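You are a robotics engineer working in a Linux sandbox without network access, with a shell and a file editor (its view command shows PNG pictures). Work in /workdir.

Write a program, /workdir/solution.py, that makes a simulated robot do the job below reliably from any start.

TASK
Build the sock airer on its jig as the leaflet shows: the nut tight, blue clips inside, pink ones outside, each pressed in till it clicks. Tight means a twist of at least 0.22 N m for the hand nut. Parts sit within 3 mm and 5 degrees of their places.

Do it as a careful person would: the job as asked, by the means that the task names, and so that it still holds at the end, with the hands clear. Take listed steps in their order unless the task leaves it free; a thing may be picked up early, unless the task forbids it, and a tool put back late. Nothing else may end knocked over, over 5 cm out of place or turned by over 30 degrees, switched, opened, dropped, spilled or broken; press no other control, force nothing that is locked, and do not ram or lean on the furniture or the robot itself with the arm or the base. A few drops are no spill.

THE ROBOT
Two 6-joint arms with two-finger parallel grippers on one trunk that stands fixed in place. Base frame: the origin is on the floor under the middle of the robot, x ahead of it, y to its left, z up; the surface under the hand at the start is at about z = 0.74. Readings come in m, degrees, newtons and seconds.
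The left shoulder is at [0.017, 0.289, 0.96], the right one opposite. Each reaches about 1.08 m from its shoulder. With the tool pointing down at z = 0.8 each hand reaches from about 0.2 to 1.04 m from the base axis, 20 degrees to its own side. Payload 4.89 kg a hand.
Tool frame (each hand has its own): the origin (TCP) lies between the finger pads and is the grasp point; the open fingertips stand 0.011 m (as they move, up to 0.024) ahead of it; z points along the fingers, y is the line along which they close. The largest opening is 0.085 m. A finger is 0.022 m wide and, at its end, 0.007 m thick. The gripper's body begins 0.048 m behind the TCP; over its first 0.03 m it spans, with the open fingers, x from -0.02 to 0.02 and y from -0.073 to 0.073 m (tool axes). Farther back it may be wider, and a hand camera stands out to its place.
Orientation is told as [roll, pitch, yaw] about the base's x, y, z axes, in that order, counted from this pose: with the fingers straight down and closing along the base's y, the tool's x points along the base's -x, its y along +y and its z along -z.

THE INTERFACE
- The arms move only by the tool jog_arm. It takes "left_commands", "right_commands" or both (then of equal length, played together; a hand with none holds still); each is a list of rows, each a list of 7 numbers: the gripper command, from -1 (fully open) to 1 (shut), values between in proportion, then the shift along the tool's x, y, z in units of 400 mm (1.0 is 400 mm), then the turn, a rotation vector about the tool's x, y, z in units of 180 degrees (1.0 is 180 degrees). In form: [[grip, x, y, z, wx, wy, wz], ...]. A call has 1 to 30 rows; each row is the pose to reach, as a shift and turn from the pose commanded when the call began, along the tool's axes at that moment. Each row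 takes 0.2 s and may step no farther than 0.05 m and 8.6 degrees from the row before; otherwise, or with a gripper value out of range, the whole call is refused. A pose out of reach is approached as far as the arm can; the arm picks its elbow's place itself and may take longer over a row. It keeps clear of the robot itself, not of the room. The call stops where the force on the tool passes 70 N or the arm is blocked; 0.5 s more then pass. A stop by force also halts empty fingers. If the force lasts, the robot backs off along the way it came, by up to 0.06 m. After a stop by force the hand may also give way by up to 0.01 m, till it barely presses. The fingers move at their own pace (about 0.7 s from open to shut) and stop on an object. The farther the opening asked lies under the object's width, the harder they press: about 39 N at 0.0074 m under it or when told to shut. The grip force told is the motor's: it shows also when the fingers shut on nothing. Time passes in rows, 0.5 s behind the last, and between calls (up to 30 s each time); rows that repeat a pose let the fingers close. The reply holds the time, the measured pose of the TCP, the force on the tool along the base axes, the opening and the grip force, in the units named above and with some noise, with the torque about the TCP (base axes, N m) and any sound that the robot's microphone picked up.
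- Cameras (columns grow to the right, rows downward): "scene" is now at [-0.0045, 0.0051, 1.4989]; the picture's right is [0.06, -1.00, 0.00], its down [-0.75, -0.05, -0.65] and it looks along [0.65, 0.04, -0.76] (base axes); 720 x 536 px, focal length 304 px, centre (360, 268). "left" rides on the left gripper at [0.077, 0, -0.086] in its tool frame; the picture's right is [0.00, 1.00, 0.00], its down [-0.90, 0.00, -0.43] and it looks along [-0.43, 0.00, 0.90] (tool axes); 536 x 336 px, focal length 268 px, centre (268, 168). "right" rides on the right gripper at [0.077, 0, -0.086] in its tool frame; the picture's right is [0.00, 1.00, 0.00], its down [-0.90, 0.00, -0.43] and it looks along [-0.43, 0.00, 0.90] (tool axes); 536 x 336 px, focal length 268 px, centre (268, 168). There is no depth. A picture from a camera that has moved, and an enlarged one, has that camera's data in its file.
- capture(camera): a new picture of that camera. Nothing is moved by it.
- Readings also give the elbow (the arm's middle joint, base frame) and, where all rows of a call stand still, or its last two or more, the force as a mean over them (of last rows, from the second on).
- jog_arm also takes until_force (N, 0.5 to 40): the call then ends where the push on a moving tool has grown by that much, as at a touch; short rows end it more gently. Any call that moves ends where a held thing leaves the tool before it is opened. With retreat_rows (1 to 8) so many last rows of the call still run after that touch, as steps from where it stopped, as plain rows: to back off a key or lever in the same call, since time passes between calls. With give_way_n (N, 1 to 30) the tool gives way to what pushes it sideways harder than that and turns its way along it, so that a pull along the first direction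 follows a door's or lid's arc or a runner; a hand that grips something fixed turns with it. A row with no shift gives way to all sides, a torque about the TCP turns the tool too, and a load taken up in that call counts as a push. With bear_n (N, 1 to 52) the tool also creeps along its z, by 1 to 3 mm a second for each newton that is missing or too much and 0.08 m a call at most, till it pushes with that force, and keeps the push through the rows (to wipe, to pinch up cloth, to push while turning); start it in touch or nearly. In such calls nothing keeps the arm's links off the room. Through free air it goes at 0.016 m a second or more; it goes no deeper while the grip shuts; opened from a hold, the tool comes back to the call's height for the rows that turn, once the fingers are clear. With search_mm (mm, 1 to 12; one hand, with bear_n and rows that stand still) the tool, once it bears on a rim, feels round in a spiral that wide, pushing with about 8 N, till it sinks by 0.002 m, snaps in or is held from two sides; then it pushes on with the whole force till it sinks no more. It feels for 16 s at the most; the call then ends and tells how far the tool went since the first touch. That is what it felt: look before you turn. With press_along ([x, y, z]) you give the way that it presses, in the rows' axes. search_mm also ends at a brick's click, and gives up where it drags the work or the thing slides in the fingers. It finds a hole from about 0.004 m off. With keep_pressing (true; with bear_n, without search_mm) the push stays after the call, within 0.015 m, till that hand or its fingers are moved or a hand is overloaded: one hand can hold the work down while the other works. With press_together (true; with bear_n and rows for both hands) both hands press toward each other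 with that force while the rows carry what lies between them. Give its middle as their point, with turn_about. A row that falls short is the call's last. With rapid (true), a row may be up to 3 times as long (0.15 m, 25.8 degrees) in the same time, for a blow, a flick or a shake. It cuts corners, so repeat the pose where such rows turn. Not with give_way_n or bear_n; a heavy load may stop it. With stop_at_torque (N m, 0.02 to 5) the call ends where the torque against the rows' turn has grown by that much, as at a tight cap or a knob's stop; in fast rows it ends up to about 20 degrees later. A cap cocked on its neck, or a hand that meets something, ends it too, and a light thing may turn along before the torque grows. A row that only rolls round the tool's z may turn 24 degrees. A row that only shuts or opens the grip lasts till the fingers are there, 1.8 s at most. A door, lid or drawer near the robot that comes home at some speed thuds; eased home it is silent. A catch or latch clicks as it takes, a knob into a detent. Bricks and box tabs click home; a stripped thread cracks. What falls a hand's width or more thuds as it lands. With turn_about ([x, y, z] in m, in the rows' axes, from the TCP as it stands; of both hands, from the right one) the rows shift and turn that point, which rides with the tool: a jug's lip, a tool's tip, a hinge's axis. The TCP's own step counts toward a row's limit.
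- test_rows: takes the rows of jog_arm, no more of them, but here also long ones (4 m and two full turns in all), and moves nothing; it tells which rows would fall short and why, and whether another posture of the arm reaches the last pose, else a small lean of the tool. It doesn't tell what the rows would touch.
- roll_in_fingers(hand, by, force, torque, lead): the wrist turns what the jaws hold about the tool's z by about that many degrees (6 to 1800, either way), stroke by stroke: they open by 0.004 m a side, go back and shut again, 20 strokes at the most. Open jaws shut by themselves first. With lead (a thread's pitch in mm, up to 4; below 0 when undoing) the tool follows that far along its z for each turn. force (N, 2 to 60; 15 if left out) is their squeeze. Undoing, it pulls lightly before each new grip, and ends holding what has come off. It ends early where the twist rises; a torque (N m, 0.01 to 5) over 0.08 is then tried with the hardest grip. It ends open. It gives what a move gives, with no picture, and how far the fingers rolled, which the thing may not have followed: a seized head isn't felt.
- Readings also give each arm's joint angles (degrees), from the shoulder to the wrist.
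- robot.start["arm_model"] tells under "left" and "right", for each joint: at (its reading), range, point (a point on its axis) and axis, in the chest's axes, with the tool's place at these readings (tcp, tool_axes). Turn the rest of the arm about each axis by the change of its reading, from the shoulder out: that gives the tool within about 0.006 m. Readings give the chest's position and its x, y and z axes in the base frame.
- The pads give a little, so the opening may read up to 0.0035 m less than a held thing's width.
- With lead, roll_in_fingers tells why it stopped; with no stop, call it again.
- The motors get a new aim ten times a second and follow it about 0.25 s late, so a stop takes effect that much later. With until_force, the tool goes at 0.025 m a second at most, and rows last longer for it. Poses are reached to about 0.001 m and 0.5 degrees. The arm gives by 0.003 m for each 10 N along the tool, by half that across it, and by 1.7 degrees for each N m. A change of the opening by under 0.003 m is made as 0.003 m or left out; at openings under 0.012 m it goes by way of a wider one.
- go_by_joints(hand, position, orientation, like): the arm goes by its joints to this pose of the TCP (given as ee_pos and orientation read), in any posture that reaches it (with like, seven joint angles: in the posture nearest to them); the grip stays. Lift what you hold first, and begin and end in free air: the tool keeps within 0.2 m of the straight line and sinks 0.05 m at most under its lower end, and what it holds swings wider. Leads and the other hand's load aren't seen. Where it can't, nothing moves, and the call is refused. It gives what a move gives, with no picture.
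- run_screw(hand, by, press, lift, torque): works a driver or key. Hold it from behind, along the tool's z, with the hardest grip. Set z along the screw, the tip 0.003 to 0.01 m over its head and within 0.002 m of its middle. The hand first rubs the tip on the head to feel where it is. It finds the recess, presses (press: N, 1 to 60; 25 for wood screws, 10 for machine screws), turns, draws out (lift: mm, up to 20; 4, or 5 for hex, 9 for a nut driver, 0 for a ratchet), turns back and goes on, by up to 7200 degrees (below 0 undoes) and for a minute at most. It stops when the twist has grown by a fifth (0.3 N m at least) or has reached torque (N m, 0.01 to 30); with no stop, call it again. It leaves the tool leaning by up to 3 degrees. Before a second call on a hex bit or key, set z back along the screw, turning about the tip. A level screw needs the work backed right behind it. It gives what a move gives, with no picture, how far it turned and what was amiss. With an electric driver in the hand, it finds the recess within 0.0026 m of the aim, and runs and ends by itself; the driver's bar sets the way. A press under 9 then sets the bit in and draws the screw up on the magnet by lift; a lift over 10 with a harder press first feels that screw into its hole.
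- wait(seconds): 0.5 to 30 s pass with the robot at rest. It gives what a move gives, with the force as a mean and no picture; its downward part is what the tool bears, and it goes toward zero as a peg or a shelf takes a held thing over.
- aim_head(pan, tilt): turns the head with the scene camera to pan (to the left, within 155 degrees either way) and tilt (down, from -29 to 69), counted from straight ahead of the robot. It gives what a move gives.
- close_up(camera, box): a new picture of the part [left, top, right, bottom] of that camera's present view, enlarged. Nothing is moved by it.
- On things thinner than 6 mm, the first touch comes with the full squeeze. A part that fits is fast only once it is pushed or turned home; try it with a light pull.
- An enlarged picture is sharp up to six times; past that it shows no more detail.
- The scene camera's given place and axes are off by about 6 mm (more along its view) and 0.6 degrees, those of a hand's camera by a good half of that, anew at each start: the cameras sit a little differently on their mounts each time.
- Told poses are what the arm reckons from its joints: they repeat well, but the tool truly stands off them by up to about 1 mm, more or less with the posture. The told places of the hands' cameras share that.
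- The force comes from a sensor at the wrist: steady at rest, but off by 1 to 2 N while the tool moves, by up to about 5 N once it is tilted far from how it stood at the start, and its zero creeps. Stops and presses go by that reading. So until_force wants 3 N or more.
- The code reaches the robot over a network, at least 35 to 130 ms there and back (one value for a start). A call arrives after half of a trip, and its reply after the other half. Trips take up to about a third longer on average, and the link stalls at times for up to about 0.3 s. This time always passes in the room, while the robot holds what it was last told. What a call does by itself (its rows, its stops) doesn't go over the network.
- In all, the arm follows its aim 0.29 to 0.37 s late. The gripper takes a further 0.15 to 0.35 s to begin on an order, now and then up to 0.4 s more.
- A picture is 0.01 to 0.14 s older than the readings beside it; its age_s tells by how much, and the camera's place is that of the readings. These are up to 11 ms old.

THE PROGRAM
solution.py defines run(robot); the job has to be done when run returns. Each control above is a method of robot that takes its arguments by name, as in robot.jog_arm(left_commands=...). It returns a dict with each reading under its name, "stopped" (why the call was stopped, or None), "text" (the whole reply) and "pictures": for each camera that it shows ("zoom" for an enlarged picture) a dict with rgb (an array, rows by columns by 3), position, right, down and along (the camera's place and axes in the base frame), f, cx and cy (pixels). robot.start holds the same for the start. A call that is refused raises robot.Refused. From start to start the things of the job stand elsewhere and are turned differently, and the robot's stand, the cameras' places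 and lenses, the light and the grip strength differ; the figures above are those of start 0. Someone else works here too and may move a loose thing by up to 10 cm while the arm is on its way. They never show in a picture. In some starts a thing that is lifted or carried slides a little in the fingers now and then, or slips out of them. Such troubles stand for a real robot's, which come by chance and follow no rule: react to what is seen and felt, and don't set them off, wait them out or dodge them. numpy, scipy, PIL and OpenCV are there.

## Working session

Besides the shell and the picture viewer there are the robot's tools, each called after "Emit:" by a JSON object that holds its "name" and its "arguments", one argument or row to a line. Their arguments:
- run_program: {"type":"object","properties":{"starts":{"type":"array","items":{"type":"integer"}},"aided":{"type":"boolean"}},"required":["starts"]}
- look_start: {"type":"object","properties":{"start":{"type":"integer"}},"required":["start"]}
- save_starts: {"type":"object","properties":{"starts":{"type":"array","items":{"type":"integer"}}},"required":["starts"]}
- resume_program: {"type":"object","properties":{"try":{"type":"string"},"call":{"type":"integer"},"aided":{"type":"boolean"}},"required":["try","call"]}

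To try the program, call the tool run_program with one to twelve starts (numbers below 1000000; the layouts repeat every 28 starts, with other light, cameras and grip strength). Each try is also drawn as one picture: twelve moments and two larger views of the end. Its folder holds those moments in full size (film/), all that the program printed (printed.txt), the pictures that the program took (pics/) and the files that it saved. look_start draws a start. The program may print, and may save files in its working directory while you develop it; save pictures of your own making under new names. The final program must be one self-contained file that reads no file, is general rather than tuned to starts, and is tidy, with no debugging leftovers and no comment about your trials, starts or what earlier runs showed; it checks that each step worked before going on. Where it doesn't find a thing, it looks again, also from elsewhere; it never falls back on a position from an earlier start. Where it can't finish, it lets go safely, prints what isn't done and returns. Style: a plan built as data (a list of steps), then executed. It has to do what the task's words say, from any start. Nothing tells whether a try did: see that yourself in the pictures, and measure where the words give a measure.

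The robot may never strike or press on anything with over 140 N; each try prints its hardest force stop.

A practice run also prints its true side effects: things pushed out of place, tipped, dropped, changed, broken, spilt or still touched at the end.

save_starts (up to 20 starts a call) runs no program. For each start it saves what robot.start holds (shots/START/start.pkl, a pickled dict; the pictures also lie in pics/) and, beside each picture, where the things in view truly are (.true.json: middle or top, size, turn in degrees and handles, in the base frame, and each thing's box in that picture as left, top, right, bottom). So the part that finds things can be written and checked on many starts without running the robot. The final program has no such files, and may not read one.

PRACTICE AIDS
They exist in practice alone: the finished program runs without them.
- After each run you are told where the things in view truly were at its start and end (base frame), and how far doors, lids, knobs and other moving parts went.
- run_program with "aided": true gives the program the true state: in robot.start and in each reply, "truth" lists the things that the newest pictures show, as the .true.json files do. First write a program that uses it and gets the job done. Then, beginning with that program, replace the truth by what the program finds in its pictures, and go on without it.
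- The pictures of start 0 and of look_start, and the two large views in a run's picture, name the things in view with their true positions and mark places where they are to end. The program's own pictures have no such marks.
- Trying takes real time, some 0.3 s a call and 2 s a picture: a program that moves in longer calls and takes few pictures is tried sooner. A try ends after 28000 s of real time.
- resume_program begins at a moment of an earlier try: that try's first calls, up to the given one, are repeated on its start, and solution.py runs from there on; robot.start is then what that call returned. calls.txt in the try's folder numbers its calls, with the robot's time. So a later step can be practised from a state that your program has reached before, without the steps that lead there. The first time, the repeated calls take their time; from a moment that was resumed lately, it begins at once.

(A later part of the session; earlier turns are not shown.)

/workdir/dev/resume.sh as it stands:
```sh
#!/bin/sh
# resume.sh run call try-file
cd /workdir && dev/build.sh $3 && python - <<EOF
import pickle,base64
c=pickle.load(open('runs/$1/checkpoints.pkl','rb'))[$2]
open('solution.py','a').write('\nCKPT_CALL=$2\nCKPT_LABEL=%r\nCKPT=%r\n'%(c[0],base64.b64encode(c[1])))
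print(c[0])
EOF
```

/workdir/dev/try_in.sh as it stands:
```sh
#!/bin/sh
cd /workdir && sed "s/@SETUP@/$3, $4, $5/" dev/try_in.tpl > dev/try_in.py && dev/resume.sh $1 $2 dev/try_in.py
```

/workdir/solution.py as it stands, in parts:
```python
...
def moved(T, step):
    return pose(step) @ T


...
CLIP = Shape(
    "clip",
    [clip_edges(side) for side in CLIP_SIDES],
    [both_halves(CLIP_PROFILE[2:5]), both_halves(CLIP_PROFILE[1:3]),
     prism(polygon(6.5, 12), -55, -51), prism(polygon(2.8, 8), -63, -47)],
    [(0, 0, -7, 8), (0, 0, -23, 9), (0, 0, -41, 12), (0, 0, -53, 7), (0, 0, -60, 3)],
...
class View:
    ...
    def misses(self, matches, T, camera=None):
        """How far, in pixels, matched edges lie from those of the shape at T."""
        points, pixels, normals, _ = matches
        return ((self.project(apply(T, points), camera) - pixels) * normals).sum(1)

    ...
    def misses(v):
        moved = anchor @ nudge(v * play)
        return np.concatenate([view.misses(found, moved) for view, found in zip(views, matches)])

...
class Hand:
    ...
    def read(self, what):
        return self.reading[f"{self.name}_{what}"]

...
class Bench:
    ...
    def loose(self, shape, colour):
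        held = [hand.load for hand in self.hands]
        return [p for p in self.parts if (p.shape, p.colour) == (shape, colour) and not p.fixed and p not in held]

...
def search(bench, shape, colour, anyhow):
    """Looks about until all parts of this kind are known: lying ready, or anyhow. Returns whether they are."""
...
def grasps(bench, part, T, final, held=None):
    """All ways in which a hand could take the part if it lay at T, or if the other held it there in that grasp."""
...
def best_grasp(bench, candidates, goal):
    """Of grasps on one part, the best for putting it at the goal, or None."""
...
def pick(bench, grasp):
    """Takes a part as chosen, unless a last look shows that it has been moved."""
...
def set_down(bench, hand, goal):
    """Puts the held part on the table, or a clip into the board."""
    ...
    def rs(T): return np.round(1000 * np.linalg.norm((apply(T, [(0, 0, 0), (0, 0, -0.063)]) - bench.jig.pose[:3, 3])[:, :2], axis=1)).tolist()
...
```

```bash
cd /workdir && cat tmp/cov5_0.txt; pgrep -af cover5; sed -i 's/np.arange(0.03, 0.13, 0.01)/np.arange(0.08, 0.14, 0.01)/' dev/try_in.tpl && python - <<'E'
s=open('/workdir/dev/try_in.tpl').read()
old=s[s.index("    firsts = grasps"):s.index("    def rs(T)")]
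new='''    for _ in range(4):
        search(bench, CLIP, 'pink', True); clip = bench.loose(CLIP, 'pink')[0]
        firsts = grasps(bench, clip, clip.pose, False)
        g = next(filter(None, (best_grasp(bench, firsts, moved(target, out * d)) for d in np.arange(0.08, 0.14, 0.01))))
        pick(bench, g)
        if g.hand.load: break
        bench.misses.append(g.tool)
    set_down(bench, g.hand, g.goal)
'''
open('/workdir/dev/try_in.tpl','w').write(s.replace(old,new))
E
dev/try_in.sh 056_start161 437 0.137 -10 182.8; tail -30 solution.py; ls runs | tail -12
```

```text
161 0.137 -10 183 0:NONE rake r lean 56 len 55   32s
207 0.147 31 330 0:drag rake l lean 40 len 55   38s
198 0.131 -63 53 0:drag NONE 69s
210 0.138 -20 347 0:drag NONE 33s
206 0.115 -79 76 0:drag press r lean 63 len 45   122s
206 0.122 -64 249 0:drag rake r lean 56 len 55   43s
207 0.129 -4 48 0:NONE rake r lean 56 len 55   31s
209 0.123 -0 303 0:NONE rake l lean 56 len 55   36s
216 0.130 -8 103 0:NONE rake l lean 56 len 55   36s
210 0.116 -13 218 0:NONE rake r lean 56 len 55   32s
90 0.117 -110 202 0:drag rake r lean 56 len 55   49s
96 0.138 -69 246 0:drag rake r lean 48 len 55   32s
96 0.155 22 250 0:drag press l lean 63 len 25   60s
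209 0.120 -112 78 0:drag press l lean 63 len 100   135s
201 0.158 32 276 0:drag rake l lean 24 len 25   23s
205 0.136 158 7 0:drag rake l lean 48 len 55   57s
imports
fit pink clip 6
    return g
PLAN = [(s[0], _step(s[0], globals()[s[1].__name__]), *s[2:]) for s in PLAN]
_run = run
def run(robot):
    robot = _Robot(robot)
    t0 = time.time(); c0 = time.process_time()
    try:
        _run(robot)
        final_truth(robot)
    except Exception as e:
        import traceback; log(traceback.format_exc()); print('CRASH', repr(e))
    finally:
        log('REAL %.0f s, cpu %.0f s' % (time.time() - t0, time.process_time() - c0))
        for p in DBG['views']:
            if 'png' not in p: p['png'] = cv2.imencode('.jpg', p['rgb'][..., ::-1], [cv2.IMWRITE_JPEG_QUALITY, 96, cv2.IMWRITE_JPEG_SAMPLING_FACTOR, cv2.IMWRITE_JPEG_SAMPLING_FACTOR_444])[1]
        slim = {id(p): {k: v for k, v in p.items() if k != 'rgb'} for p in DBG['views']}
        pickle.dump([dict(f, picture=slim[id(f['picture'])], blockers=[b.astype(np.float32) for b in f['blockers']]) for f in DBG['fits']], open('fits.pkl', 'wb'))
def _held_truth(h):
    c = apply(h.load_pose, (0, 0, -0.0315 if h.load.shape is CLIP else -0.005))
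    ts = sorted(DBG.get('truth') or [], key=lambda t: np.linalg.norm(t['centre'] - c))[:1]
    for t in ts:
        return 'err(tool) %s tilt true %s est %.1f foot err %.1f' % (1000 * (t['centre'] - c) @ h.pose[:3, :3], t.get('tilt'), tilt_of(h.load_pose), 1000 * (t['foot_top_z'][0] - apply(h.load_pose, h.load.shape.key)[2]))
_wrap('measure_hold', after=lambda r, h, *a: _held_truth(h))
_hold_txt = lambda h: fmt(h.hold @ DOWNWARD) + ' key %s' % (apply(h.hold, h.load.shape.key) * 1000)
_wrap('gauge_clip', before=lambda b, h, g: _hold_txt(h), after=lambda r, b, h, g: _hold_txt(h) + ' ' + _held_truth(h))
_wrap('clip_unmoved', after=lambda r, h, v: '%s %s' % (r, _hold_txt(h)))

CKPT_CALL=437
CKPT_LABEL='fit pink clip 6'
CKPT=b'eJy1XAlcVNfVZ3HFuEQTNa64ExdkUwGVhzFxjLu44TISloEBgeE9BhUVBRcWd8UFUUBBJbjjgrgwY89J26RN2iRd0nRv0yZtk7RJ23RfvnPvu+/NG2Bk/PJ9tr/xzX333PM//3PuvefeM6bQL76zj4/PC5bsZKvss/T5Itm3QPYL4o2KLclml/2t/kv5V2tidkqu3Mksdw6K70Tf59J3uQsT6Vogdwuy8o7sRXZilkXuzh8zLal2OSC+KxvNkpiSnp0m9yiQnwriLbl2W06OJUXuuYj3tVs22+Ve8ZP86TE6cGpYRHBkAJNPsFgScmy50YFrQ4LDp04MDAmeEhU1bWJgaHBIZGikWe1jU9It2fZEe7otm3cMZf34R4jowf5vU5It/HXExMBJIcFh7H2YeL9JSc+1J9htipyn9gnhr0Mi+Geo6JWmpOckbEpPsVujWXPklHAxOplmUTQNpFptzrClZ9sDE7PTMi3MgElTwrnqsPDgcD4sWRE6jeGICg+Ook+OmfcS+iyZSbZNTJI6h0dM44AjQ5nx4RFRUeYAJT3N2oqhkHBuHJEUxUmaFhmh9WuHpUn6p9bJjagwF1FTtA5tmZrCjZnC+4bo2lpxFRYRoWloQ5ba3g5bU1S2wgxsUQhERTAaI6MYZ4ItQYQbXaphYZEhnIjwKcKJgVxPbmBiZqZtU2BioD1PyQ5MTLLl2QPtVkug3WbLHJcbuCXQlkojhYZxxZPCwngoJVstufZAIjtdJzEkJERVRA8cZ9RUFi5qz8TN3JS1oWwQrS8baaIKkn83vGTtqkLDS7M5wEqzJzAnMXtioD090x4tOkVE0ku5d7wvmz5yH1PsruJU9ie+h5h7IjLkp81y3yCT9F7AzJy69wJM0gchjp6fBh0wSZ8v7rl7oe90S3wfTcIQI3I/s/wMid07xf5Uuh58xB9LfE9NTIsa+Vmz3J9k3hddnW9owuLBEv+0JmMMJHmAWR5Icse2/MJ07ZmtJum89rBbfbDE99bkXIElP2eS7nw/snj1vC9cwxrDSx6ko3Z1MMaZPNgsDwkyPZp3K5z9MT2atuBN+vOWbqMp1ixaYlflq6bErlRp1qUs8QE64SwC5aFmeViQyXnutbBvrKovMUnv/POjzH2zT5ikL04x5p+3xD/FlkTD5JWHm+VA5qLe4x5M/mSVyflBWOK2wT9cSi6aFbj20aBpKm9t5rE8wiyPNPjI2frBEt9Ll9OdNMosjw7SXWJw0s81x/bVhdy8NMYsjyXBBq2/9uA8r3mpjy5ocNM4k1TxryVz+3/W1TCwm59cJhh6uDnqebM8njnqkeqWR9PCVY8ZHJWquiV21SnNUcJjLkf1cPHOPTXBLE9knso7OOJEXIvJ+c4/Zv9n3ZF3yFNVNyf1WtnJEh8sXOv9siFPMsvBQabY9QLYow2FglXmCvclRJ5slkPI+EFTf/nxkNmTTM7x4kH6/b1RtWc2Vaqx5VpN5FCzHBZklsNJ6DOhQJfWJ6ZZjiCrtOY2Hen9lCAXc206WlSo7quOPNUsTzNIxc7VgoWlB3YljxwdaZajggrk6CBXJjA9vjs9JqYrFiUwUcmSZ8R3YQZRACsWeaZZjiFDPpp9vKjL6J+YnDWOja/fjoo3Sb9TfWnh4+Smb7HIklmOpa6PAl87feGD5Sbp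cNLCdz9v+JdJOti89OM9w5ot8ZQ5+OQnbpJnmR6tVKGpiQXD/sJ8H05kqs3GgjknYYs82yy/SAP+jrl5YDk9qMoteQXyS0HW1rDnWAmrifr/dvN3//2npjkmqbhkgt9TL993YbUSxLmPhWglaDNUaFZCZCUIL3uAMK8thPkMwgLq/ysC8NK5b5qkQk2BEcLCDiEknXWDsMgDhMVtISxhEJYyCJ8esSo3RpikpvZYiOsIQmyyOwvLPEBY3hbCCgZhJQsarng9aWKKlv3NHcKqDiGsfOQGId4DhNVtIaxhENayWCAOAl87Y5LuHlj8s+kpa9whrOsQQqw7C2YPENZrEHJtyRsCkzPTc+QEBuEV6v/JF3BoXdBfTM63mEMCv2qSfvPrV2aVTVvAISRSDz61Jg82SXvVEU3SDRUUhzDEHUISI5ZtVseLyDwGdOknDEJyWwgpDIKF+n88/2v1f6i6aXJ+iyG3P3SHkPqkENI8QLC2hZDOIGQYJqXzjfg+RPQf3SFseFIImR4gZLWFkM0g2JgjRBQ6v/6t9/vTpHCHkPOkEGQPEJS2EHIZBDtjYRiLreEm54OUNUOudAt1h5D3pBA2eoCwqS2EzQxCPoNAWcCWX8w1OdH+MGP733/kDmHLk0LY6gHCtrYQChiE7WwGsR2kT5IrFXKDsONJIRR6gFDUFsJOBmEXmxEj32YqTc7XyxkN/3CHsPtJIezxAKG4LYQSBqGUhSOLxr9+2+T8itrfHULZk0LY6wHCvrYQ9jMIB5gjPm9gea/JCerA7hAOPimEQ+1CsMR3oz456cmUj1F2dLhAPpLHrxdsOZZsduFwlI4IbIn8AtVrDEuikiKXx7OR5WPqLYUtMUU+rt5CWG2ZKfKJ5Oy8rJz84IRkm2IJzsrLtKcnKkpifkCCYkm2ZedSrpNsD5BPqt0CslPUt3LFfJ898qlkEkuxJOcGWLLZQ4BcyQ9oSfJpnvlkUt6eHSqfKZar4uTqErkmTj4bNN93fqf5nYrlc2LIFHt+DknWxvuxnCVSrisrLZHPx8kXgub789FmyBcXLVo077/0h3/MpwNgfVKZtTL+Jr3duB0qnkqHJrwsdYFyvIH3sAmdWAPOBfNmLwUHnsgBp88r1KEQduP1YeDEoi7ztmOd2gnPw1U8v7mADUDfynHv6N6doTlR8oEbUNtvFZT0oebK/hvx3jT/XHq8AGdnLYDzeHGclJ1iScAGGuc6aYD6obDLd+pWyeexf/CGJL9qJUYa4uRLdvlyEvdUli0v2y5fsZ60cl6vWomsa3HydZ2sG9YLzOA71Bdq4TgewBLYhRcVCU/hTVPW0/TXFXD29Vs2eQXcxNPghJtwZcc8uDoPbknPQz08SMWLDKmEZXARL+AtMvjwBgkqtm7uDrvTsqTcHnh8MlYti5bwONaOgTq8gzfWkcF7J0LxDtitDrusZ98pg5kyKRyb1j6NZXgRbpP1HdrcyGy+GSffssu3k3j4pSmWfPmOZnITM/lunNzMTPbbI9+zioCIkO+zgHgQJz+kgLC2DYUWHgrskOkzfv1MOIs3oRpaZAdT6IyTH9nlr6gkp6ZbKOCBK1+ZbtkkI7vRe61A/qqawtvZfPiaBujrDNDrcfIbug++ofqgiVlUmBFqW4qXVkh4CAs34E48jfVECl7Gy5thLxba8bT0HNbGD4C7eATPSFiFh6ARd2MLdwIU4kEoxbsB1sVE3qBMuN+vcxw4N8qDe+LZSVhK0Xd+JLmg/JnZ4MyEIryG+3A3GxRaKGLrsvEM00feuZ25sgCukTNveRF432ScvBknv2WXv5Wknk3o2KIkyt+2vsGnWqr8tik25yG/BDCeXd7RWHmXsfKdOPm7wk3fUznpq2mB5pxYoS4lVv4+0/denPwDu/y+6oP0rMQ0i/xD/rzFothy5R8tXOK7cKDffP8S+cfF8k+WWu9Ym/k6l5RJy6xFyZV/apZ/xpc5sfLJPy+QfxGkroXa0fKXGsAPGMBfxcm/ZgD998gfqgBHUmejP1xMGxmUP2KAfxMn/9Yu/04FzA/Q8sfa8J+w4T+Nk38vhv+DOvwwZvoxbOqSABULVkg644lhK0LGQwM5Uf6MDf15nPxHu/wndQKk2DZly3/WRv6CjfyXOPmvYuS/qSOPZQPdnIWHUmla8hB7CA3YiEcXJi0h95/Ge9sz4CGLDPnvTMM/4uR/2uV/qeATM220K/xbU/EfpuK/cYoPuVrVovjSo6poDFNkGG5yNtT5wkMWlkb94FT8mMyZYsWf/o5TOvmyA3Fn+kyyGoKHzd3kzUoXX3Z6znnECVEb85WuvNGisqQCTbMk5CrdWLskzsX8iKukJSndmTpXlCgB9L1Y6UGfS/PykngY5FpteZkpFkV5ivVVrVV6sufqEqUXh9nb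ZXMf3WZObiVcwfvrsnAPXJNW8/jwwWqslKByE5yB2lFwD69JytPC6L58tH7c6GeY0TwjyMvJsSgJdF5SnqU2T1tqbnJiZqISoPTnAEg/u6FZjXf6bsLGMKJcGSCUDORKnuOGDuLPg+mTz4FUGpPpGUINGW4DLR+fhWfhVH88JSlDxUDDuPBwPlAgfx7BBurBVztbZkKmJTvNblVGug3GLjoHYAXsDoGD+BAPSsooMdxoPsQYPtxY/jyODcfWXvXqTIwX1Ga8rYNpy6yAZjgN9yTleTHeeD7GBD7eRP48iY3HFh5bamquxa4Etxlp9iqsoPW2diwWUSxOFiOFcOlQPlIYfw73FXcilCrZlQhDYEwRgTGV95smAoMt8UqkHhpHDQuna3/ruu6Z8LFwEc7NCMCTUJczk/5qte7SrNce1Vs7rJN0MXjYujM45+K5Lc/ANRM2dryCK1HC3miOfToPwxksDPOSrKxApcykLwVKDDOKl6ms3V3LmCIx6R4FSix7bSxMKbOoxVWbUl5g5I1Uy1OhIaEhwRHt1KfUEsCUqKgIUaGK8lChCntchUqruURopZn2SlSsRBApai58nLAnLFKFeCxShT2+SBWmll3C/rdFqqmhYWphKSR0GoceFcYqee0XqUIEEeHU7TE1Kj7ONM81KtUWtTYWEu6pRhU+xUONKqT9GhWrUnJoEYKqyAiVsAjm2yi1lDPVVVzTqCLUU0JV54WHRYRxrsKmahw8WYUqUtUSOvX/pEKll6dUz7du0FofX5NSZrNJ1ccUe6icT/fWBSnlRXpvVl5iU84kvcdqUNHlJumD4Lm/qR/6EStLbUz4wdUr7ZellDlc2KQK66ULL4pTylwu+TKXdBU99FqVXjJpt0SlzOPS81Xp26I+5dQLVcceU6hSFvBt/LG1KmUh66PBb79cpSziGBZzDI/mCeDeFa32qy2aVOuilbKED71UNe8JSldKHBdcpvrjg5Oj7csO/snkPPLOoulvTXnVJH26I6npWsFKDwUsZTmXXsGldfy6T2JjPhSFgLZlLGUlF13lHghOTVT6UKshtF/MUuK5+GpVvFq9lnU9OKu1ukJ7JS1lDXdoBbtt/PySh6qWstbNo+0XtpR1HIaZw4iNfFP4LUYUs1wuXaE9rBPlx9iVhWrLo4Gapa3KW8p6PnaCauLbQwucc3e8aXJ+19m4dlXMZfJp9NG6zsvGWuIna3LeLz3KK3zsRBV3qgYlRZt9bWtdShKXSFbReF3xUlK4mIWJmZVUVVqraOn06NPerKS1iqXWfamL1b1Lm77tFsCUdA4kw122nTKYsoF3zGQdC5Qsnlho9TAlm6URbvUExaYleOrJUsnh4rJqqRe1MUXhArmqQMcVMsXO4rJNkUzJo+Y2dTJlIx98kzp4O+UJZTN7ldGOXfksUVWN2aKKey6eZag2bO3IhgwVu6iiZaiQM1SM2zxjLPCEcbsL4w5V/FeiotK2uiYwFnqJUZTZ3DEWeca40xPGXS6MuwVGvfwmLrtbY9zjHUatDueOsdgzxhJPGEtdGMtE4HqszwmMe73EKAp17hj3eca43xPGAy6MB0U8eizgCYyHvMQY2x6Phz1jPOKOUb89V466MJar4r/m0nn6L2FM0sfL/spqTBrGY2o/z5fpAqPUHsbjAiMz65+Uen3CzYpjGE94wnjShbFCYGSqB52leHzp3Dce7erbBuMp7zC2P68rPWM87QnjGRfGKuFr7uGh5GtRr2yNsdpLHtv1dY1njGc9YTznwljbes5ocdYKY52XGNudM+c9Y7zgCeNFF8b6VhvSmSvdQsf+Nr8Nxle9xLiqPR4bPGO85AnjZRfGK63mdalWgGuF8eqXicdrnjFe94TxhgtjoxBXN0OTc78HHm9+GYy3PGO87QnjHRfGJlX8A7EsOo9mn2SPbTDe/TJrT7NnjPc8YbzvwvhAYNzGN0OT9FDbFFthfPhleGzxjNHhCaPThfGRmDOiICx93cPa85UvM6/BE0b34qiCvuwe7DX6zLMepcNL/sz3dyTdtZbzYwMvjEYH5mYn5ihfpS7W44usJ7Trwa/5qteDX/dlV2yv+xquB9/w1a4Hr9IoK/A8FmEZOtUK4Gq8Asexdpw/norBveiEFqjvmTdT8lkyMhUboGK0ZMJ9FlMo1OGJGDi4uvtKdPBiUF88MW8EFEHdcnbR+DKeHjUKG2NyIiYmT8ybCU48WrA5eTt/OwGu4qHhqhgrOR7DC1vxDJ7L8uLm8Bu+6s3hN7lZb/qy/P0tX3Zrr5UdlW8Jy7/Nu7xttPwd3fJbNB5c34S1WAcNW+eDcxDek7ACr7D/gRMud06mszKrFeJurIGGACjDm3BLmpG/HC7jQ7UG+VDukYC1mf3BmQ9HN2dB03gzOHvlYdHi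LXg4UoLSF/E4NJFpu1ZLcBmqIvCQlY+ZjGc60yANTJkU3+/FJYlwAO54UYBU3hX2f4cb911u//e4/VoNUvm+sP893uUHwn6/Pcr77MVDvcwIDdg0wwcLbdCi/FAM+yMu82M+7E/4sGBl9UXlpzwQf8YGs2rFReXnQtMvuNQvjUx/oDN9n+kasD0yEyteJmILX4GTeJFYOUemz4GDUIS34AQcxNOS3wQo6Y+nkD2DA3fDnnwRW1AYjydhH1x6Lk7yiUuAV+EYNEkUSdhEo1VBOZTgAaIvDU7B/W54cSG5rWl7ZnfqxgbDncPx3mq4y3TSm2t4GQujRs3Dm14E3K8EM7/mNn7ImfmIM/PtDGaxoVpk1eqLym8EMb/lQr9zueBjnZb2a43KJ0Ldp1zy91zdH7i6HxqrR5/5shLB5/S51Hong/nY+lOz8kf2988LlD8xhW6VReXPvq7KwRcC3V+4jr/66iWlv+noxpGs0R2tiDZSqPxdQP4HH+6fHPK/GGTDlf2/Der/I9T/l/f38XNV8fw09YEkOGn2EFJSO3WeNi3IG3AU9+2YC86ChayA5ycKeH68gOfHC3h+TK9WllS6+LnUdvVT1Xbj3bu71AboakcwLbuwfILlOVoYrriKh9Kw/hkLKU4ZFUoPofcpPlBPrreXn2YvL1YqvQ2K+wjFT/P+fV2K++mKWdXSoMJVHI0lrl2AyOhnhPJn+WD9ufIBfu1XLQf6tVO1fM6v/arlID9+O6YmXxmtq5WD/Vi8DfFTq5UZxgLlUGHeMI5ouMu8QN28IJ9WBcp0rJZhL9l6npqd7iXKEcLCkXy8UdzC0czCDFaUdC8WzurbDV/Fa7zqOEbIjeVy4zjgIP78PH1muFca2QIIRROheQqc4aXG8UJ6ApeYyKUn8edgJt22tIiOXCyCa6/gfVZanCzEQ7hIKBcP48/hTLxtJRFv0Pp/LCYGqlglMUKIT+EiU7n4NP4cycSD22B/EWrgRizuG4NFkhIlpKO5xHQuPYM/z2TSxqJhjHCWxF/H+hlW7Fm6u8oNC+CXLRqC8/+uaviCsHM2B/8ij4yX/HjVUFzlJSZlWpQ5fq3ZmoNVw+ZDNW3c9ZJiEqPM5aO8zNmax5/n0ye/cMtIT1MW+Il7tiWJil1ZyCKftsFFfmwbXMx44xpzrYk5FmWJ1ncZk1zK+qqXg7ZMW56ixPlpVUlaji3KMsPasFz4YwUHsNLoj1W6P26zYG1ZZ8bGuVvwMm2GcA8u9oayVDwr4QkswXNwdfk2SrY60X5XZeo5k8zM9DOrPWgBOYF3E4SsL+4KxsNDaR1toR22GO6SxH0oxoPQIFE6Ur8CzkLpBHSAY14YHBswMBtvxIyZCU08O2Q78arcRLwD+8bjJS8cFi+oXs2tW8MdtlZfKVPTN1tSlHX0vZSzlZqYmWnJVszUUJaXxOu6mZbE1EyLXVlvoCxBUPYKHzTRSFmSTlkNCQ8cQtnofsoadrEMoiy3x/ZB0WSyHtBLu62BQ5RgnMGrrteSm5TWFSp98B7WYznWYLUHw9n2RIHM45kc0DE7yYKdFG6IhbOTqrOTQ2GXq6T5sdOClRmZwWIvQwvEdB6IGfwFDz/G4LIkG50IlA2sT0acFpSbbLYUJZMJGyMvS9CYzbXbjDTm6DQ2k3g05U23czYD874vJQHnsvBANyyk7/UUMRegftN4uBXzIoVQ/YC4rhRjWDUBq9VO0mpKm28J4dDuCXDZCrfxaMxTcBsqtkAjkbyH/XhxDZT3mJAMDykmd8ZTNrinG97BI+CYDPt4BqjGHlZhJS33Z7aPxVe94FcW/CrcwlzOr51vJCzmyjJEoOmU5nFKN7ooZW5Yxo+Hm9wZzUnP3qBsbs1ovmB0C9e31cjoNp3Ru14zChfxeP8xNNmp0RtO83A/OgctHYKHnoDRpgVY36U3aW3wgtACQeh2buAOTmjhYwgt4oTu1AnNaEVjUmaeRdnVmsbdgsY9XEuxkcYSncZGNilv98TihV2epZCL7Q2nKJLu9qCl0DkrYB2e3twL62PYWbYejvRaTeYtpxPWRdFHCskGpyrZb81GvEunBgeeB8eSILiOR7A+GO5K5JeWOSP88SoeBkcXeDWGDnDHaCm9GjMfm2n31igcvwrPWW2LKVvsmMBSQWAZN20vJ3CfTmApJ1DdudRfjSaFKvsZp6UlygEucpCzof6eeJtyiO0rrX5Hqhxm41nVHzD7KEeExqNcvJxvdsf483H6NPjqBPfVyfZ8ldHGRRXCRaf4SJVGF53WXcR+5LuJQrUwvyCe2LENxBPQPBVuYZUUSwe4hvHxQ4A4p8N1CTTmwc10cpINmyhI1V7gXICNcF+VzhoFR+mk2LydMgrHdKyFB7Bn1BwolaAqyWdgGjykqHdg9Rpy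0vEVtEqcizF3p8xMcxLUTCAv35e9c9MZQVoVN6+au6mmtZta8XeW83fOO/5qBX91XMF5I38X3FaKVVA4CI/hTdgNteBMwQdz4QbUkWHXwdltBrYsgnvxeCCmC5waQCzemU37TucIOj1cVztJWEdr5nXXCKm4b82yJXDIF5xJWJaWMg3vUebthDNIp/DBa6HKV1qOzhGTZ47HXTGwuy/cdFHoDFiGNSneMXhRMFjPDXyVM9jQAYOXOIOXvWPwimDwKldwzcjgdZ3BGwxNPbG0qZdEsLfDBXCsg5J+tIVTLB2Gfb0psSnGveAYZsZSuN+pN16QBuADLFR7gbMn1M1VhfFSwgo8vZFltI5VUJwwCm8uhibJHPcSLa4n8RI0gyMQT2LFzLCBeD6mP+ylhEFfZqvTTX5Z3lF3Q1DXyC27yam71QF1tzl1d9qlrs021SSou8sVNBupu+e2vo5ctiB4Ju3Ql6WEiNw5O1axXBLu42E8vAL2bsOj4OgUjLfWQCWti3VSABxcyTtJm6FxqhBMh7LluG807KbZ58DL5vmUXp7oRVPZCaes0qpQvIvXY2iLK6fTwQWaxKcpiR05iDIyjbkZFJo12JzmHXf3BXcPuGkPOXctHXDn4Nw5vePukeDuK1wBGLlDnTv2y/pcrElFx44FRI4zbRhen7UAW9ikhdN04DvQh7KYc1gYY+2CNePhxkiatrgzWetFq1Vuuia8Pg9uUT5ZgmeAdm/KmC6ZoBBLTVgi5eGernBbWgbHYyLxQq9ueID2rkJ2orwr+OOx12LBsv5eblCvCQK/yu37Gifw6x0Q+Don8A3vCPyGIPCbXMGbRgLf0glk/x6GGGrAkrSwZwi3X3JG6gZaiqqluPl4CvZvm03po+PZFxYNgBbqdUkaFWlVO1Dmc5Cs3qnK4S1sSRg+AXdTVuCAo53gEoUvZVVwkBxxMac73vQLwzJwDMFaaQWeJf7OxlAI3jVsHGas3rTdy23jW4K8b3Pb3ubkvdMBee9y8r7j3aL3XUHe97iC7xvJe89t292KV6PhEruyvixlT4CTydC0kM3eMNin4D0r++dBNB3PjsWG6TkDaM2jSXZsu9pJwtOwd7QmzP6BRzRlRntpf2giDvfKof54MB72SNOxGh+sT6Kk8krMpjVYMTSV5mljDDzAa/RGoy9/BJZDU7p3/P1A8Pc+N++HnL8fdcDfjzl/P/GOv58K/n7GFfzcyN8v3LZdOPQC3g8M2kLrkhMO5tLiVUlLmINP4Fo4GUULVBMlhkUxQAfrEyvhRAjNYDiNu1w9pWCiplkb4/bygAnbF8OemHkTLcO3pVASP2Q1nbyb58CtHUTr/nW0JB6CagrYopjZlIM6DQF4fwY2Z3vH4C8Fgx9wA3/FGfx1Bwx+yBn8yLvp+xvB4G+5gt8ZGfzYLQLh+jyaa/t8lhHuUFraS7F8OJZS6keztAKdkXjMh51G1sLlfpQA1sBO2kEG2OCA6EaUPWSnGnUArO0KhUlwz0R5n2MM7TZFqV0prh5K62ilKx6EdWk0gkOOiF6EN0fS5ruYEn3X5rt87ejnvNx7PxH8fcrN+z3n7w8d8PcZ5+9z7/j7o+DvT1zBn438faHzx0tTtGMmLRoxls3B05S7VXXJpDMH24AfrJ+GVQoZfiEmgpa7Wjg7jrbkS5IvtkCD2kvKXrRWlV1PS94BO8XkYTpWOvotgRN4AAozwSHB+WysjV3bHfeDYw2U2gdQErOXDjdbzNjoyvmKoRGbBni5efxFsPdXbtzfOHt/74C9f3D2/qmzp96isV/+/EunkZ/D0xSLJVv5d2tC/yMI/S/X6eNvINTX37ghJxgyaekVQyJNuy0cwYcikx5upW32BlS8SBO6tyGTBqc/LWt6Ji354xEtkc4271i8rDMlNk4LZTBqFk2OKYUrI3keDY7txjzaBmefXkh70H6vbtD8/EWNw5/XOPx5jcP/8Zx28WecdvV35zQ7z65089c5ZddF+Rb2k1Glu38rUgP8VVJ7cKVPGUntqZN6nQaYsAVqsIFfLA6As6sHq1eSIbR11MKxmXN6ULjupBiqgBZK9eolC9yBA9NhD7+VhDtDSfjeC+qtZG0/KEHnfIsE9bHLQuDgGmiQBmIhnn+ZTo2HVkpwOB9u0Lpw8ukkyokW9aBtv1lNb3bDjYTcyMU0Ssds9hJs9uaG9eFsPt0Bm305m/10NjNcgZnRJhyfEcw9yxX0NzI3wN+4Pg7TcmtwmkVyLeGDGDyipdZQi5eWpuAhOo2clwZquTXRtl/PrulLDZw05NdEVwScSouGIgkejBfpNTiscNyVXoNjkDG/hsrkPjFY6WU0DhT8PcfNG8T5G9wBf0M4f0O942+Y4G84VxBo5G+Ezt8DthwY8utEQ37NUkDYr+XX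eDoSKnFfxiSWYB82JNg3XQk2dbgETa4UG4uGRxN7lPAUSj23dxIJNr3f01vPsPe5Zdhw8hm8SgtljZcsjhQsjuJGjuYsjumAxbGcxXHesRgkWHyeKxhvZHGCziI74VEyrCfZ2JKkZdmxXSkJFFn21o1wZ8TordgghRmS7EpXkg3Nz72i5dh443m8D9VzZ8MuaSI69AQ7EK67EuxDbgk2VneG/XZaL7zjbqLgbhI3LZhzN7kD7kI4d6HecRcmuAvnCiKM3E1x4267a4M+ZdygJ47T92c44NsXyqAxi9gLMGzPUKTtzz2w2LA/01p2NxFumGAXu388ZsE6sUGb4KC+QWcaN+ge2UsHkFLvuJsquJvGTYvk3EV1wF005266d9zNENzN5ApijNxJOnc8v27Qs0NwBhvSQwqtKpNPlMgO0zdDkS0Lb9MKONqVG0p4RE8NwTlwtCs1pLNfS79J0EKTukl6MRr3qalhDNT4itQQHLPdckOs3DyB7yveMRgrGJzFDXyBMzi7AwZf5Ay+5NqNeaEmx5Zrz1Xm6PvxIjciTYLIuVzPy0Yi5+lEnqJxUp6nmKmcRMvdRQmP4sU1AePj8aKrxEW7hSNPCZ3K1j/9tWSU0nrGjZdn40k7eKoDkPkT4NqssVDhXelvvqBqATdhIadqUSuqyrS6bYotL8muLPY3/tMb9T/tkWVRlvi7iFkqiInjoy4zErNcJ6aKGX44B6sH0iltL82yKLzd6yWog2ascVX0XMwYXlPkGAX/v8hZIchZyc1YxclhhWf1P2aQptjyslOU1Qa71wi713KBdcLuvvP9ihUze8V/1IUkO5tO9oXSSHgAV2dSSsq+wN0x0DwTdwbHSL6JAyWaTq/OkIbi7oHS2JUzpBVwcaAEZSHTJdyVQU8PoCpawvsLBkq+0NhDwrrEXhKdtUoCJDgBD3pKz8PJ7lLf2KckvDGnO6VlWNRDytvRXVqNVwKkUP8BUic/eBADtblzJWzKovTP0RuPvCxB1WgoBcdgKF8vwVUKUXoBt20ZEtzBQ+wIfH9OlgQVK7eAQ1kv2Engxr7C2Un01+qiSXns370k8VmVzIjgFXt2YkjxZz+wLFYsLJ9lG2YGb/EtVlLZlxC9hVhLY1+G6C3+xYqVfYnWWyii0tmXvnpL52Ilg31hRxauk2XUG1gLS7j5bQPTnsm+nNDuH5j2LNZSpLeQ9mzW8mO9hbTbWMslvYUVYVnLu3oLaZdZy1ntXMl0Kazldb2FdOWyls/0FtJlZy0OvYV05bGWD/UW0rWRtbBL5DzxX9fJtSub/FnlebO/fv5KzM1R8rWvJv51C1u/gly/tWC/qd1IG9eOQS/0iVW2Cj9u434s8Ge1p+38eYemL2Om4bcphSLIi3ifncbJvcst+TPUT8HpVkCFmiBazHn9lGLq2GQ7FOKVYe41aXAaC6gK7lwvKqgsg4ZGOJ2fbqPTm5N2oBLYy4uoMY+poYIzEvYHboT7nb2a+rsFKXu4kcU8uEtYcGsslAoWyniHvf76z6n26RxMoLEm0AxqgArK3xyU3Ds2E5CyJFrjD+MRlp+2GIq8yn6h8wAf8iDXecio87DQeYR3OGpkvlzXesRgRzu/CoKHcLkPOldnYmNs21/6tGHG9Wui1l3BuQ0bxoZ2gyuZXvB5TNh2nEM/wW07yfcZtx+K+exg/z0QKIdSSakQIqe4SCWPy9P8+Qx9lmqkVAlSqvmrGiMpZ3VS2I9b8w23rRsMt60JeNdw23oFGyLn0lMl1klw3nDfesFw38pupw33rRFQO4/E9+ygg4kzj0JSu3H1X+u6cb3nduMKzVAEhWOt3l3ZnBNU1HIb6zh75xl7ZXblAv1dpFz0FylLVnpuriVXqefLwquslf2Mjf/gJCFFSUxLs6QoDf58Uw/+H20mCcM='
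055_start162
055_start163
055_start164
055_start165
055_start166
056_start161
057_start161
058_start161
059_start161
060_start161
061_start161
062_start161
```

Emit:
{"name": "resume_program", "arguments": {
  "try": "056_start161",
  "call": 437
}}

```text
start 161: the program ran to its end; ended at 1547 s after 168 calls; force stops 0; side effects: none; picture: runs/063_start161/film.png
truly, at the start (base frame, m): airer arm middle [0.959, 0.124, 0.747], turned -45.0 degrees; airer arm middle [0.642, 0.331, 0.747], turned -42.0 degrees; airer arm middle [0.748, 0.535, 0.747], turned 102.0 degrees; airer arm middle [0.593, 0.518, 0.747], turned -32.0 degrees; airer arm middle [0.714, 0.432, 0.747], turned 12.0 degrees; airer arm middle [0.81, 0.382, 0.747], turned 88.0 degrees; sock clip middle [0.905, -0.231, 0.778], turned 7.0 degrees; sock clip middle [0.853, -0.237, 0.778], turned 7.0 degrees; sock clip middle [0.796, -0.198, 0.778], turned 7.0 degrees; sock clip middle [0.899, -0.186, 0.778], turned 7.0 degrees; sock clip middle [0.785, -0.107, 0.778], turned 7.0 degrees; sock clip middle [0.79, -0.152, 0.778], turned 7.0 degrees; sock clip middle [0.837, -0.1, 0.778], turned 7.0 degrees; sock clip middle [0.848, -0.192, 0.778], turned 7.0 degrees; sock clip middle [0.894, -0.14, 0.778], turned 7.0 degrees; sock clip middle [0.842, -0.146, 0.778], turned 7.0 degrees
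truly, at the end (base frame, m): airer arm middle [0.727, -0.031, 0.825], turned -88.0 degrees; airer arm middle [0.796, 0.011, 0.825], turned -28.0 degrees; airer arm middle [0.655, 0.008, 0.825], turned -149.0 degrees; airer arm middle [0.654, 0.089, 0.825], turned 152.0 degrees; airer arm middle [0.724, 0.131, 0.825], turned 91.0 degrees; airer arm middle [0.794, 0.092, 0.825], turned 32.0 degrees; sock clip middle [0.658, 0.01, 0.854], turned 31.0 degrees; sock clip middle [0.657, 0.087, 0.854], turned -28.0 degrees; sock clip middle [0.791, 0.091, 0.854], turned 32.0 degrees; sock clip middle [0.724, 0.128, 0.854], turned 91.0 degrees; sock clip middle [0.727, -0.028, 0.854], turned 92.0 degrees; sock clip middle [0.794, 0.012, 0.854], turned -28.0 degrees; sock clip middle [0.841, -0.014, 0.854], turned -28.0 degrees; sock clip middle [0.611, -0.018, 0.854], turned 31.0 degrees; sock clip middle [0.609, 0.113, 0.854], turned -28.0 degrees; sock clip middle [0.723, 0.182, 0.854], turned 91.0 degrees
setup [214.0, 223.0] 81
setup [202.0, 181.0] 66
setup [155.0, 183.0] 38
setup [152.0, 140.0] 16
setup [131.0, 142.0] -1
fit pink clip 6: no hand can take the pink clip to its place
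fit pink clip 6: no hand can take the pink clip to its place
fit pink clip 6: no hand can take the pink clip to its place
```

```bash
cd /workdir && grep -n "SETUP DONE" runs/063_start161/log.txt; sed -n '/SETUP DONE/,$p' runs/063_start161/log.txt | cut -c1-220 | head -120
```

```text
145:SETUP DONE
SETUP DONE
CHECKPOINT 564 fit pink clip 6
    t1362.0 l 3  [0.8938, 0.2408, 0.9014] [39.0, -34.4, -158.9] F [-1.2, 2.1, 0.2] w 0.0853 0.1 
EXAMINE pink [861.97  49.54 747.7 ]
    t1364.0 l 3  [0.8822, 0.172, 0.8669] [39.2, -34.0, -160.2] F [-1.1, 2.4, 0.1] w 0.0853 0.0 
    t1365.6 l 2  [0.8823, 0.1717, 0.8672] [39.2, -34.0, -160.7] F [-1.1, 2.5, 0.0] w 0.0853 0.0 
    t1367.2 l 2  [0.8826, 0.1726, 0.8672] [39.2, -34.0, -160.2] F [-0.8, 2.1, 0.0] w 0.0853 0.0 
    t1368.8 l 2  [0.8814, 0.1719, 0.8672] [39.4, -33.6, -160.6] F [-0.7, 2.3, 0.4] w 0.0853 0.1 
    t1370.3 l 2  [0.8825, 0.1718, 0.8674] [39.2, -34.1, -160.5] F [-1.1, 2.1, 0.0] w 0.0853 0.2 
CARVE -> 2253
MAKE_OUT clip 2253 [877.6 86.0 770.2 | 140.44 -27.02 67.46] -> [877.5 81.2 769.7 | 67.40 1.31 162.43] seen 0.71
  fit 33 clip pink [877.5 81.2 769.7 | 67.40 1.31 162.43] seen 0.71 of 133 f 553
  fit 34 clip pink [877.5 81.2 769.7 | 67.40 1.31 162.43] seen 0.71 of 133 f 552
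  fit 35 clip pink [877.5 81.2 769.7 | 67.40 1.31 162.43] seen 0.71 of 133 f 556
  fit 36 clip pink [877.5 81.2 769.7 | 67.40 1.31 162.43] seen 0.71 of 133 f 550
  fit 37 clip pink [877.5 81.2 769.7 | 67.40 1.31 162.43] seen 0.71 of 133 f 553
CHOOSE_GRASP -> None
CHOOSE_GRASP -> None
DRAG_FREE [877.5 81.2 769.7 | 67.40 1.31 162.43]
DRAG_FREE -> False [877.5 81.2 769.7 | 67.40 1.31 162.43]
RAKE_OUT [877.5 81.2 769.7 | 67.40 1.31 162.43] r 147
    t1402.4 l 2  [0.8825, 0.1719, 0.8673] [39.2, -34.1, -160.5] F [-1.3, 1.8, 0.1] w 0.0 35.8 
    t1408.8 l 28  [0.8614, 0.1812, 0.8028] [-45.3, 51.0, 37.5] F [-1.2, 2.1, 0.3] w 0.0 36.5 
    t1410.7 l 6  [0.8615, 0.1288, 0.7775] [-45.9, 51.3, 36.9] F [-0.8, 2.5, 0.3] w 0.0 36.3 
    t1417.4 l 30 {'until_force': 4} [0.8618, 0.099, 0.7629] [-45.9, 51.3, 36.9] F [-1.2, 2.5, 0.4] w 0.0 36.1 
    t1419.2 l 11 {'until_force': 4} [0.8617, 0.0992, 0.7611] [-46.0, 51.3, 36.8] F [-0.9, 2.3, 1.5] w 0.0 36.6 stopped in row 6 (left hand): touch
    t1422.3 l 12 {'until_force': 20} [0.9142, 0.0829, 0.761] [-45.9, 51.3, 36.9] F [-1.2, 2.1, 0.5] w 0.0 36.5 
    t1423.8 l 2  [0.9144, 0.0831, 0.762] [-46.1, 51.3, 37.3] F [-0.7, 2.5, 3.0] w 0.0035 0.0 
    t1425.2 l 3  [0.9142, 0.0897, 0.7644] [-45.9, 51.3, 37.4] F [-1.2, 1.8, 0.3] w 0.0041 0.1 
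    t1427.0 l 5  [0.914, 0.1206, 0.7795] [-45.9, 51.3, 37.4] F [-1.1, 1.8, 0.4] w 0.0041 0.0 
RAKE_OUT -> True [890.7 77.2 769.7 | 67.40 1.31 162.43]
    t1431.4 l 17  [0.8698, 0.1151, 0.9772] [3.1, 9.8, 137.8] F [-0.5, 1.2, -0.5] w 0.0041 0.0 
    t1433.6 l 2  [0.8698, 0.1149, 0.9773] [3.2, 9.8, 137.8] F [-0.6, 1.0, -0.3] w 0.0853 0.0 
TAKE_STOCK -> pc0 bc0 yn0 ga0 wb1
TAKE_STOCK -> pc0 bc0 yn0 ga0 wb1
EXAMINE pink [877.6   51.62 825.69]
    t1435.6 l 3  [0.8397, 0.0769, 0.9922] [-3.9, 8.8, 131.9] F [-0.3, 1.1, 0.2] w 0.0853 0.0 
    t1437.8 l 5  [0.7705, 0.0645, 0.9602] [-27.9, 22.2, 125.4] F [-0.1, 0.8, 1.0] w 0.0853 0.0 
    t1440.0 l 5  [0.8342, 0.0161, 0.988] [-18.9, -6.1, 128.9] F [0.0, 0.4, 0.2] w 0.0853 0.1 
    t1442.6 l 7  [0.8793, 0.1193, 0.9855] [18.3, 8.6, 142.8] F [-0.9, 1.0, 0.0] w 0.0853 0.1 
    t1444.5 l 4  [0.8649, 0.1596, 0.9596] [27.8, 22.1, 144.2] F [-0.9, 1.5, 0.1] w 0.0853 0.2 
CARVE -> 396
MAKE_OUT clip 396 [869.4 52.1 762.5 | 105.08 -42.10 85.57] -> [856.1 70.8 750.7 | 83.65 12.92 -177.75] seen 0.97
  fit 38 clip pink [856.1 70.8 750.7 | 83.65 12.92 -177.75] seen 0.97 of 0 f 445
  fit 39 clip pink [856.1 70.8 750.7 | 83.65 12.92 -177.75] seen 0.97 of 0 f 433
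  fit 40 clip pink [856.1 70.8 750.7 | 83.65 12.92 -177.75] seen 0.97 of 1 f 464
  fit 41 clip pink [856.1 70.8 750.7 | 83.65 12.92 -177.75] seen 0.97 of 66 f 440
  fit 42 clip pink [856.1 70.8 750.7 | 83.65 12.92 -177.75] seen 0.97 of 63 f 432
CHOOSE_GRASP -> None
CHOOSE_GRASP -> None
DRAG_FREE [856.1 70.8 750.7 | 83.65 12.92 -177.75]
DRAG_FREE -> False [856.1 70.8 750.7 | 83.65 12.92 -177.75]
RAKE_OUT [856.1 70.8 750.7 | 83.65 12.92 -177.75] r 131
RAKE_OUT -> False [856.1 70.8 750.7 | 83.65 12.92 -177.75]
TROUBLE no hand can take the pink clip to its place
CHECKPOINT 600 fit pink clip 6
CHOOSE_GRASP -> None
CHOOSE_GRASP -> None
DRAG_FREE [856.1 70.8 750.7 | 83.65 12.92 -177.75]
DRAG_FREE -> False [856.1 70.8 750.7 | 83.65 12.92 -177.75]
RAKE_OUT [856.1 70.8 750.7 | 83.65 12.92 -177.75] r 131
RAKE_OUT -> False [856.1 70.8 750.7 | 83.65 12.92 -177.75]
TROUBLE no hand can take the pink clip to its place
CHECKPOINT 602 fit pink clip 6
CHOOSE_GRASP -> None
CHOOSE_GRASP -> None
DRAG_FREE [856.1 70.8 750.7 | 83.65 12.92 -177.75]
DRAG_FREE -> False [856.1 70.8 750.7 | 83.65 12.92 -177.75]
RAKE_OUT [856.1 70.8 750.7 | 83.65 12.92 -177.75] r 131
RAKE_OUT -> False [856.1 70.8 750.7 | 83.65 12.92 -177.75]
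TROUBLE no hand can take the pink clip to its place
    t1546.7 l 24  [0.3594, 0.6003, 1.0795] [-0.1, 0.1, -0.1] F [0.1, 0.3, 0.0] w 0.0853 0.0 
REAL 576 s, cpu 284 s
```

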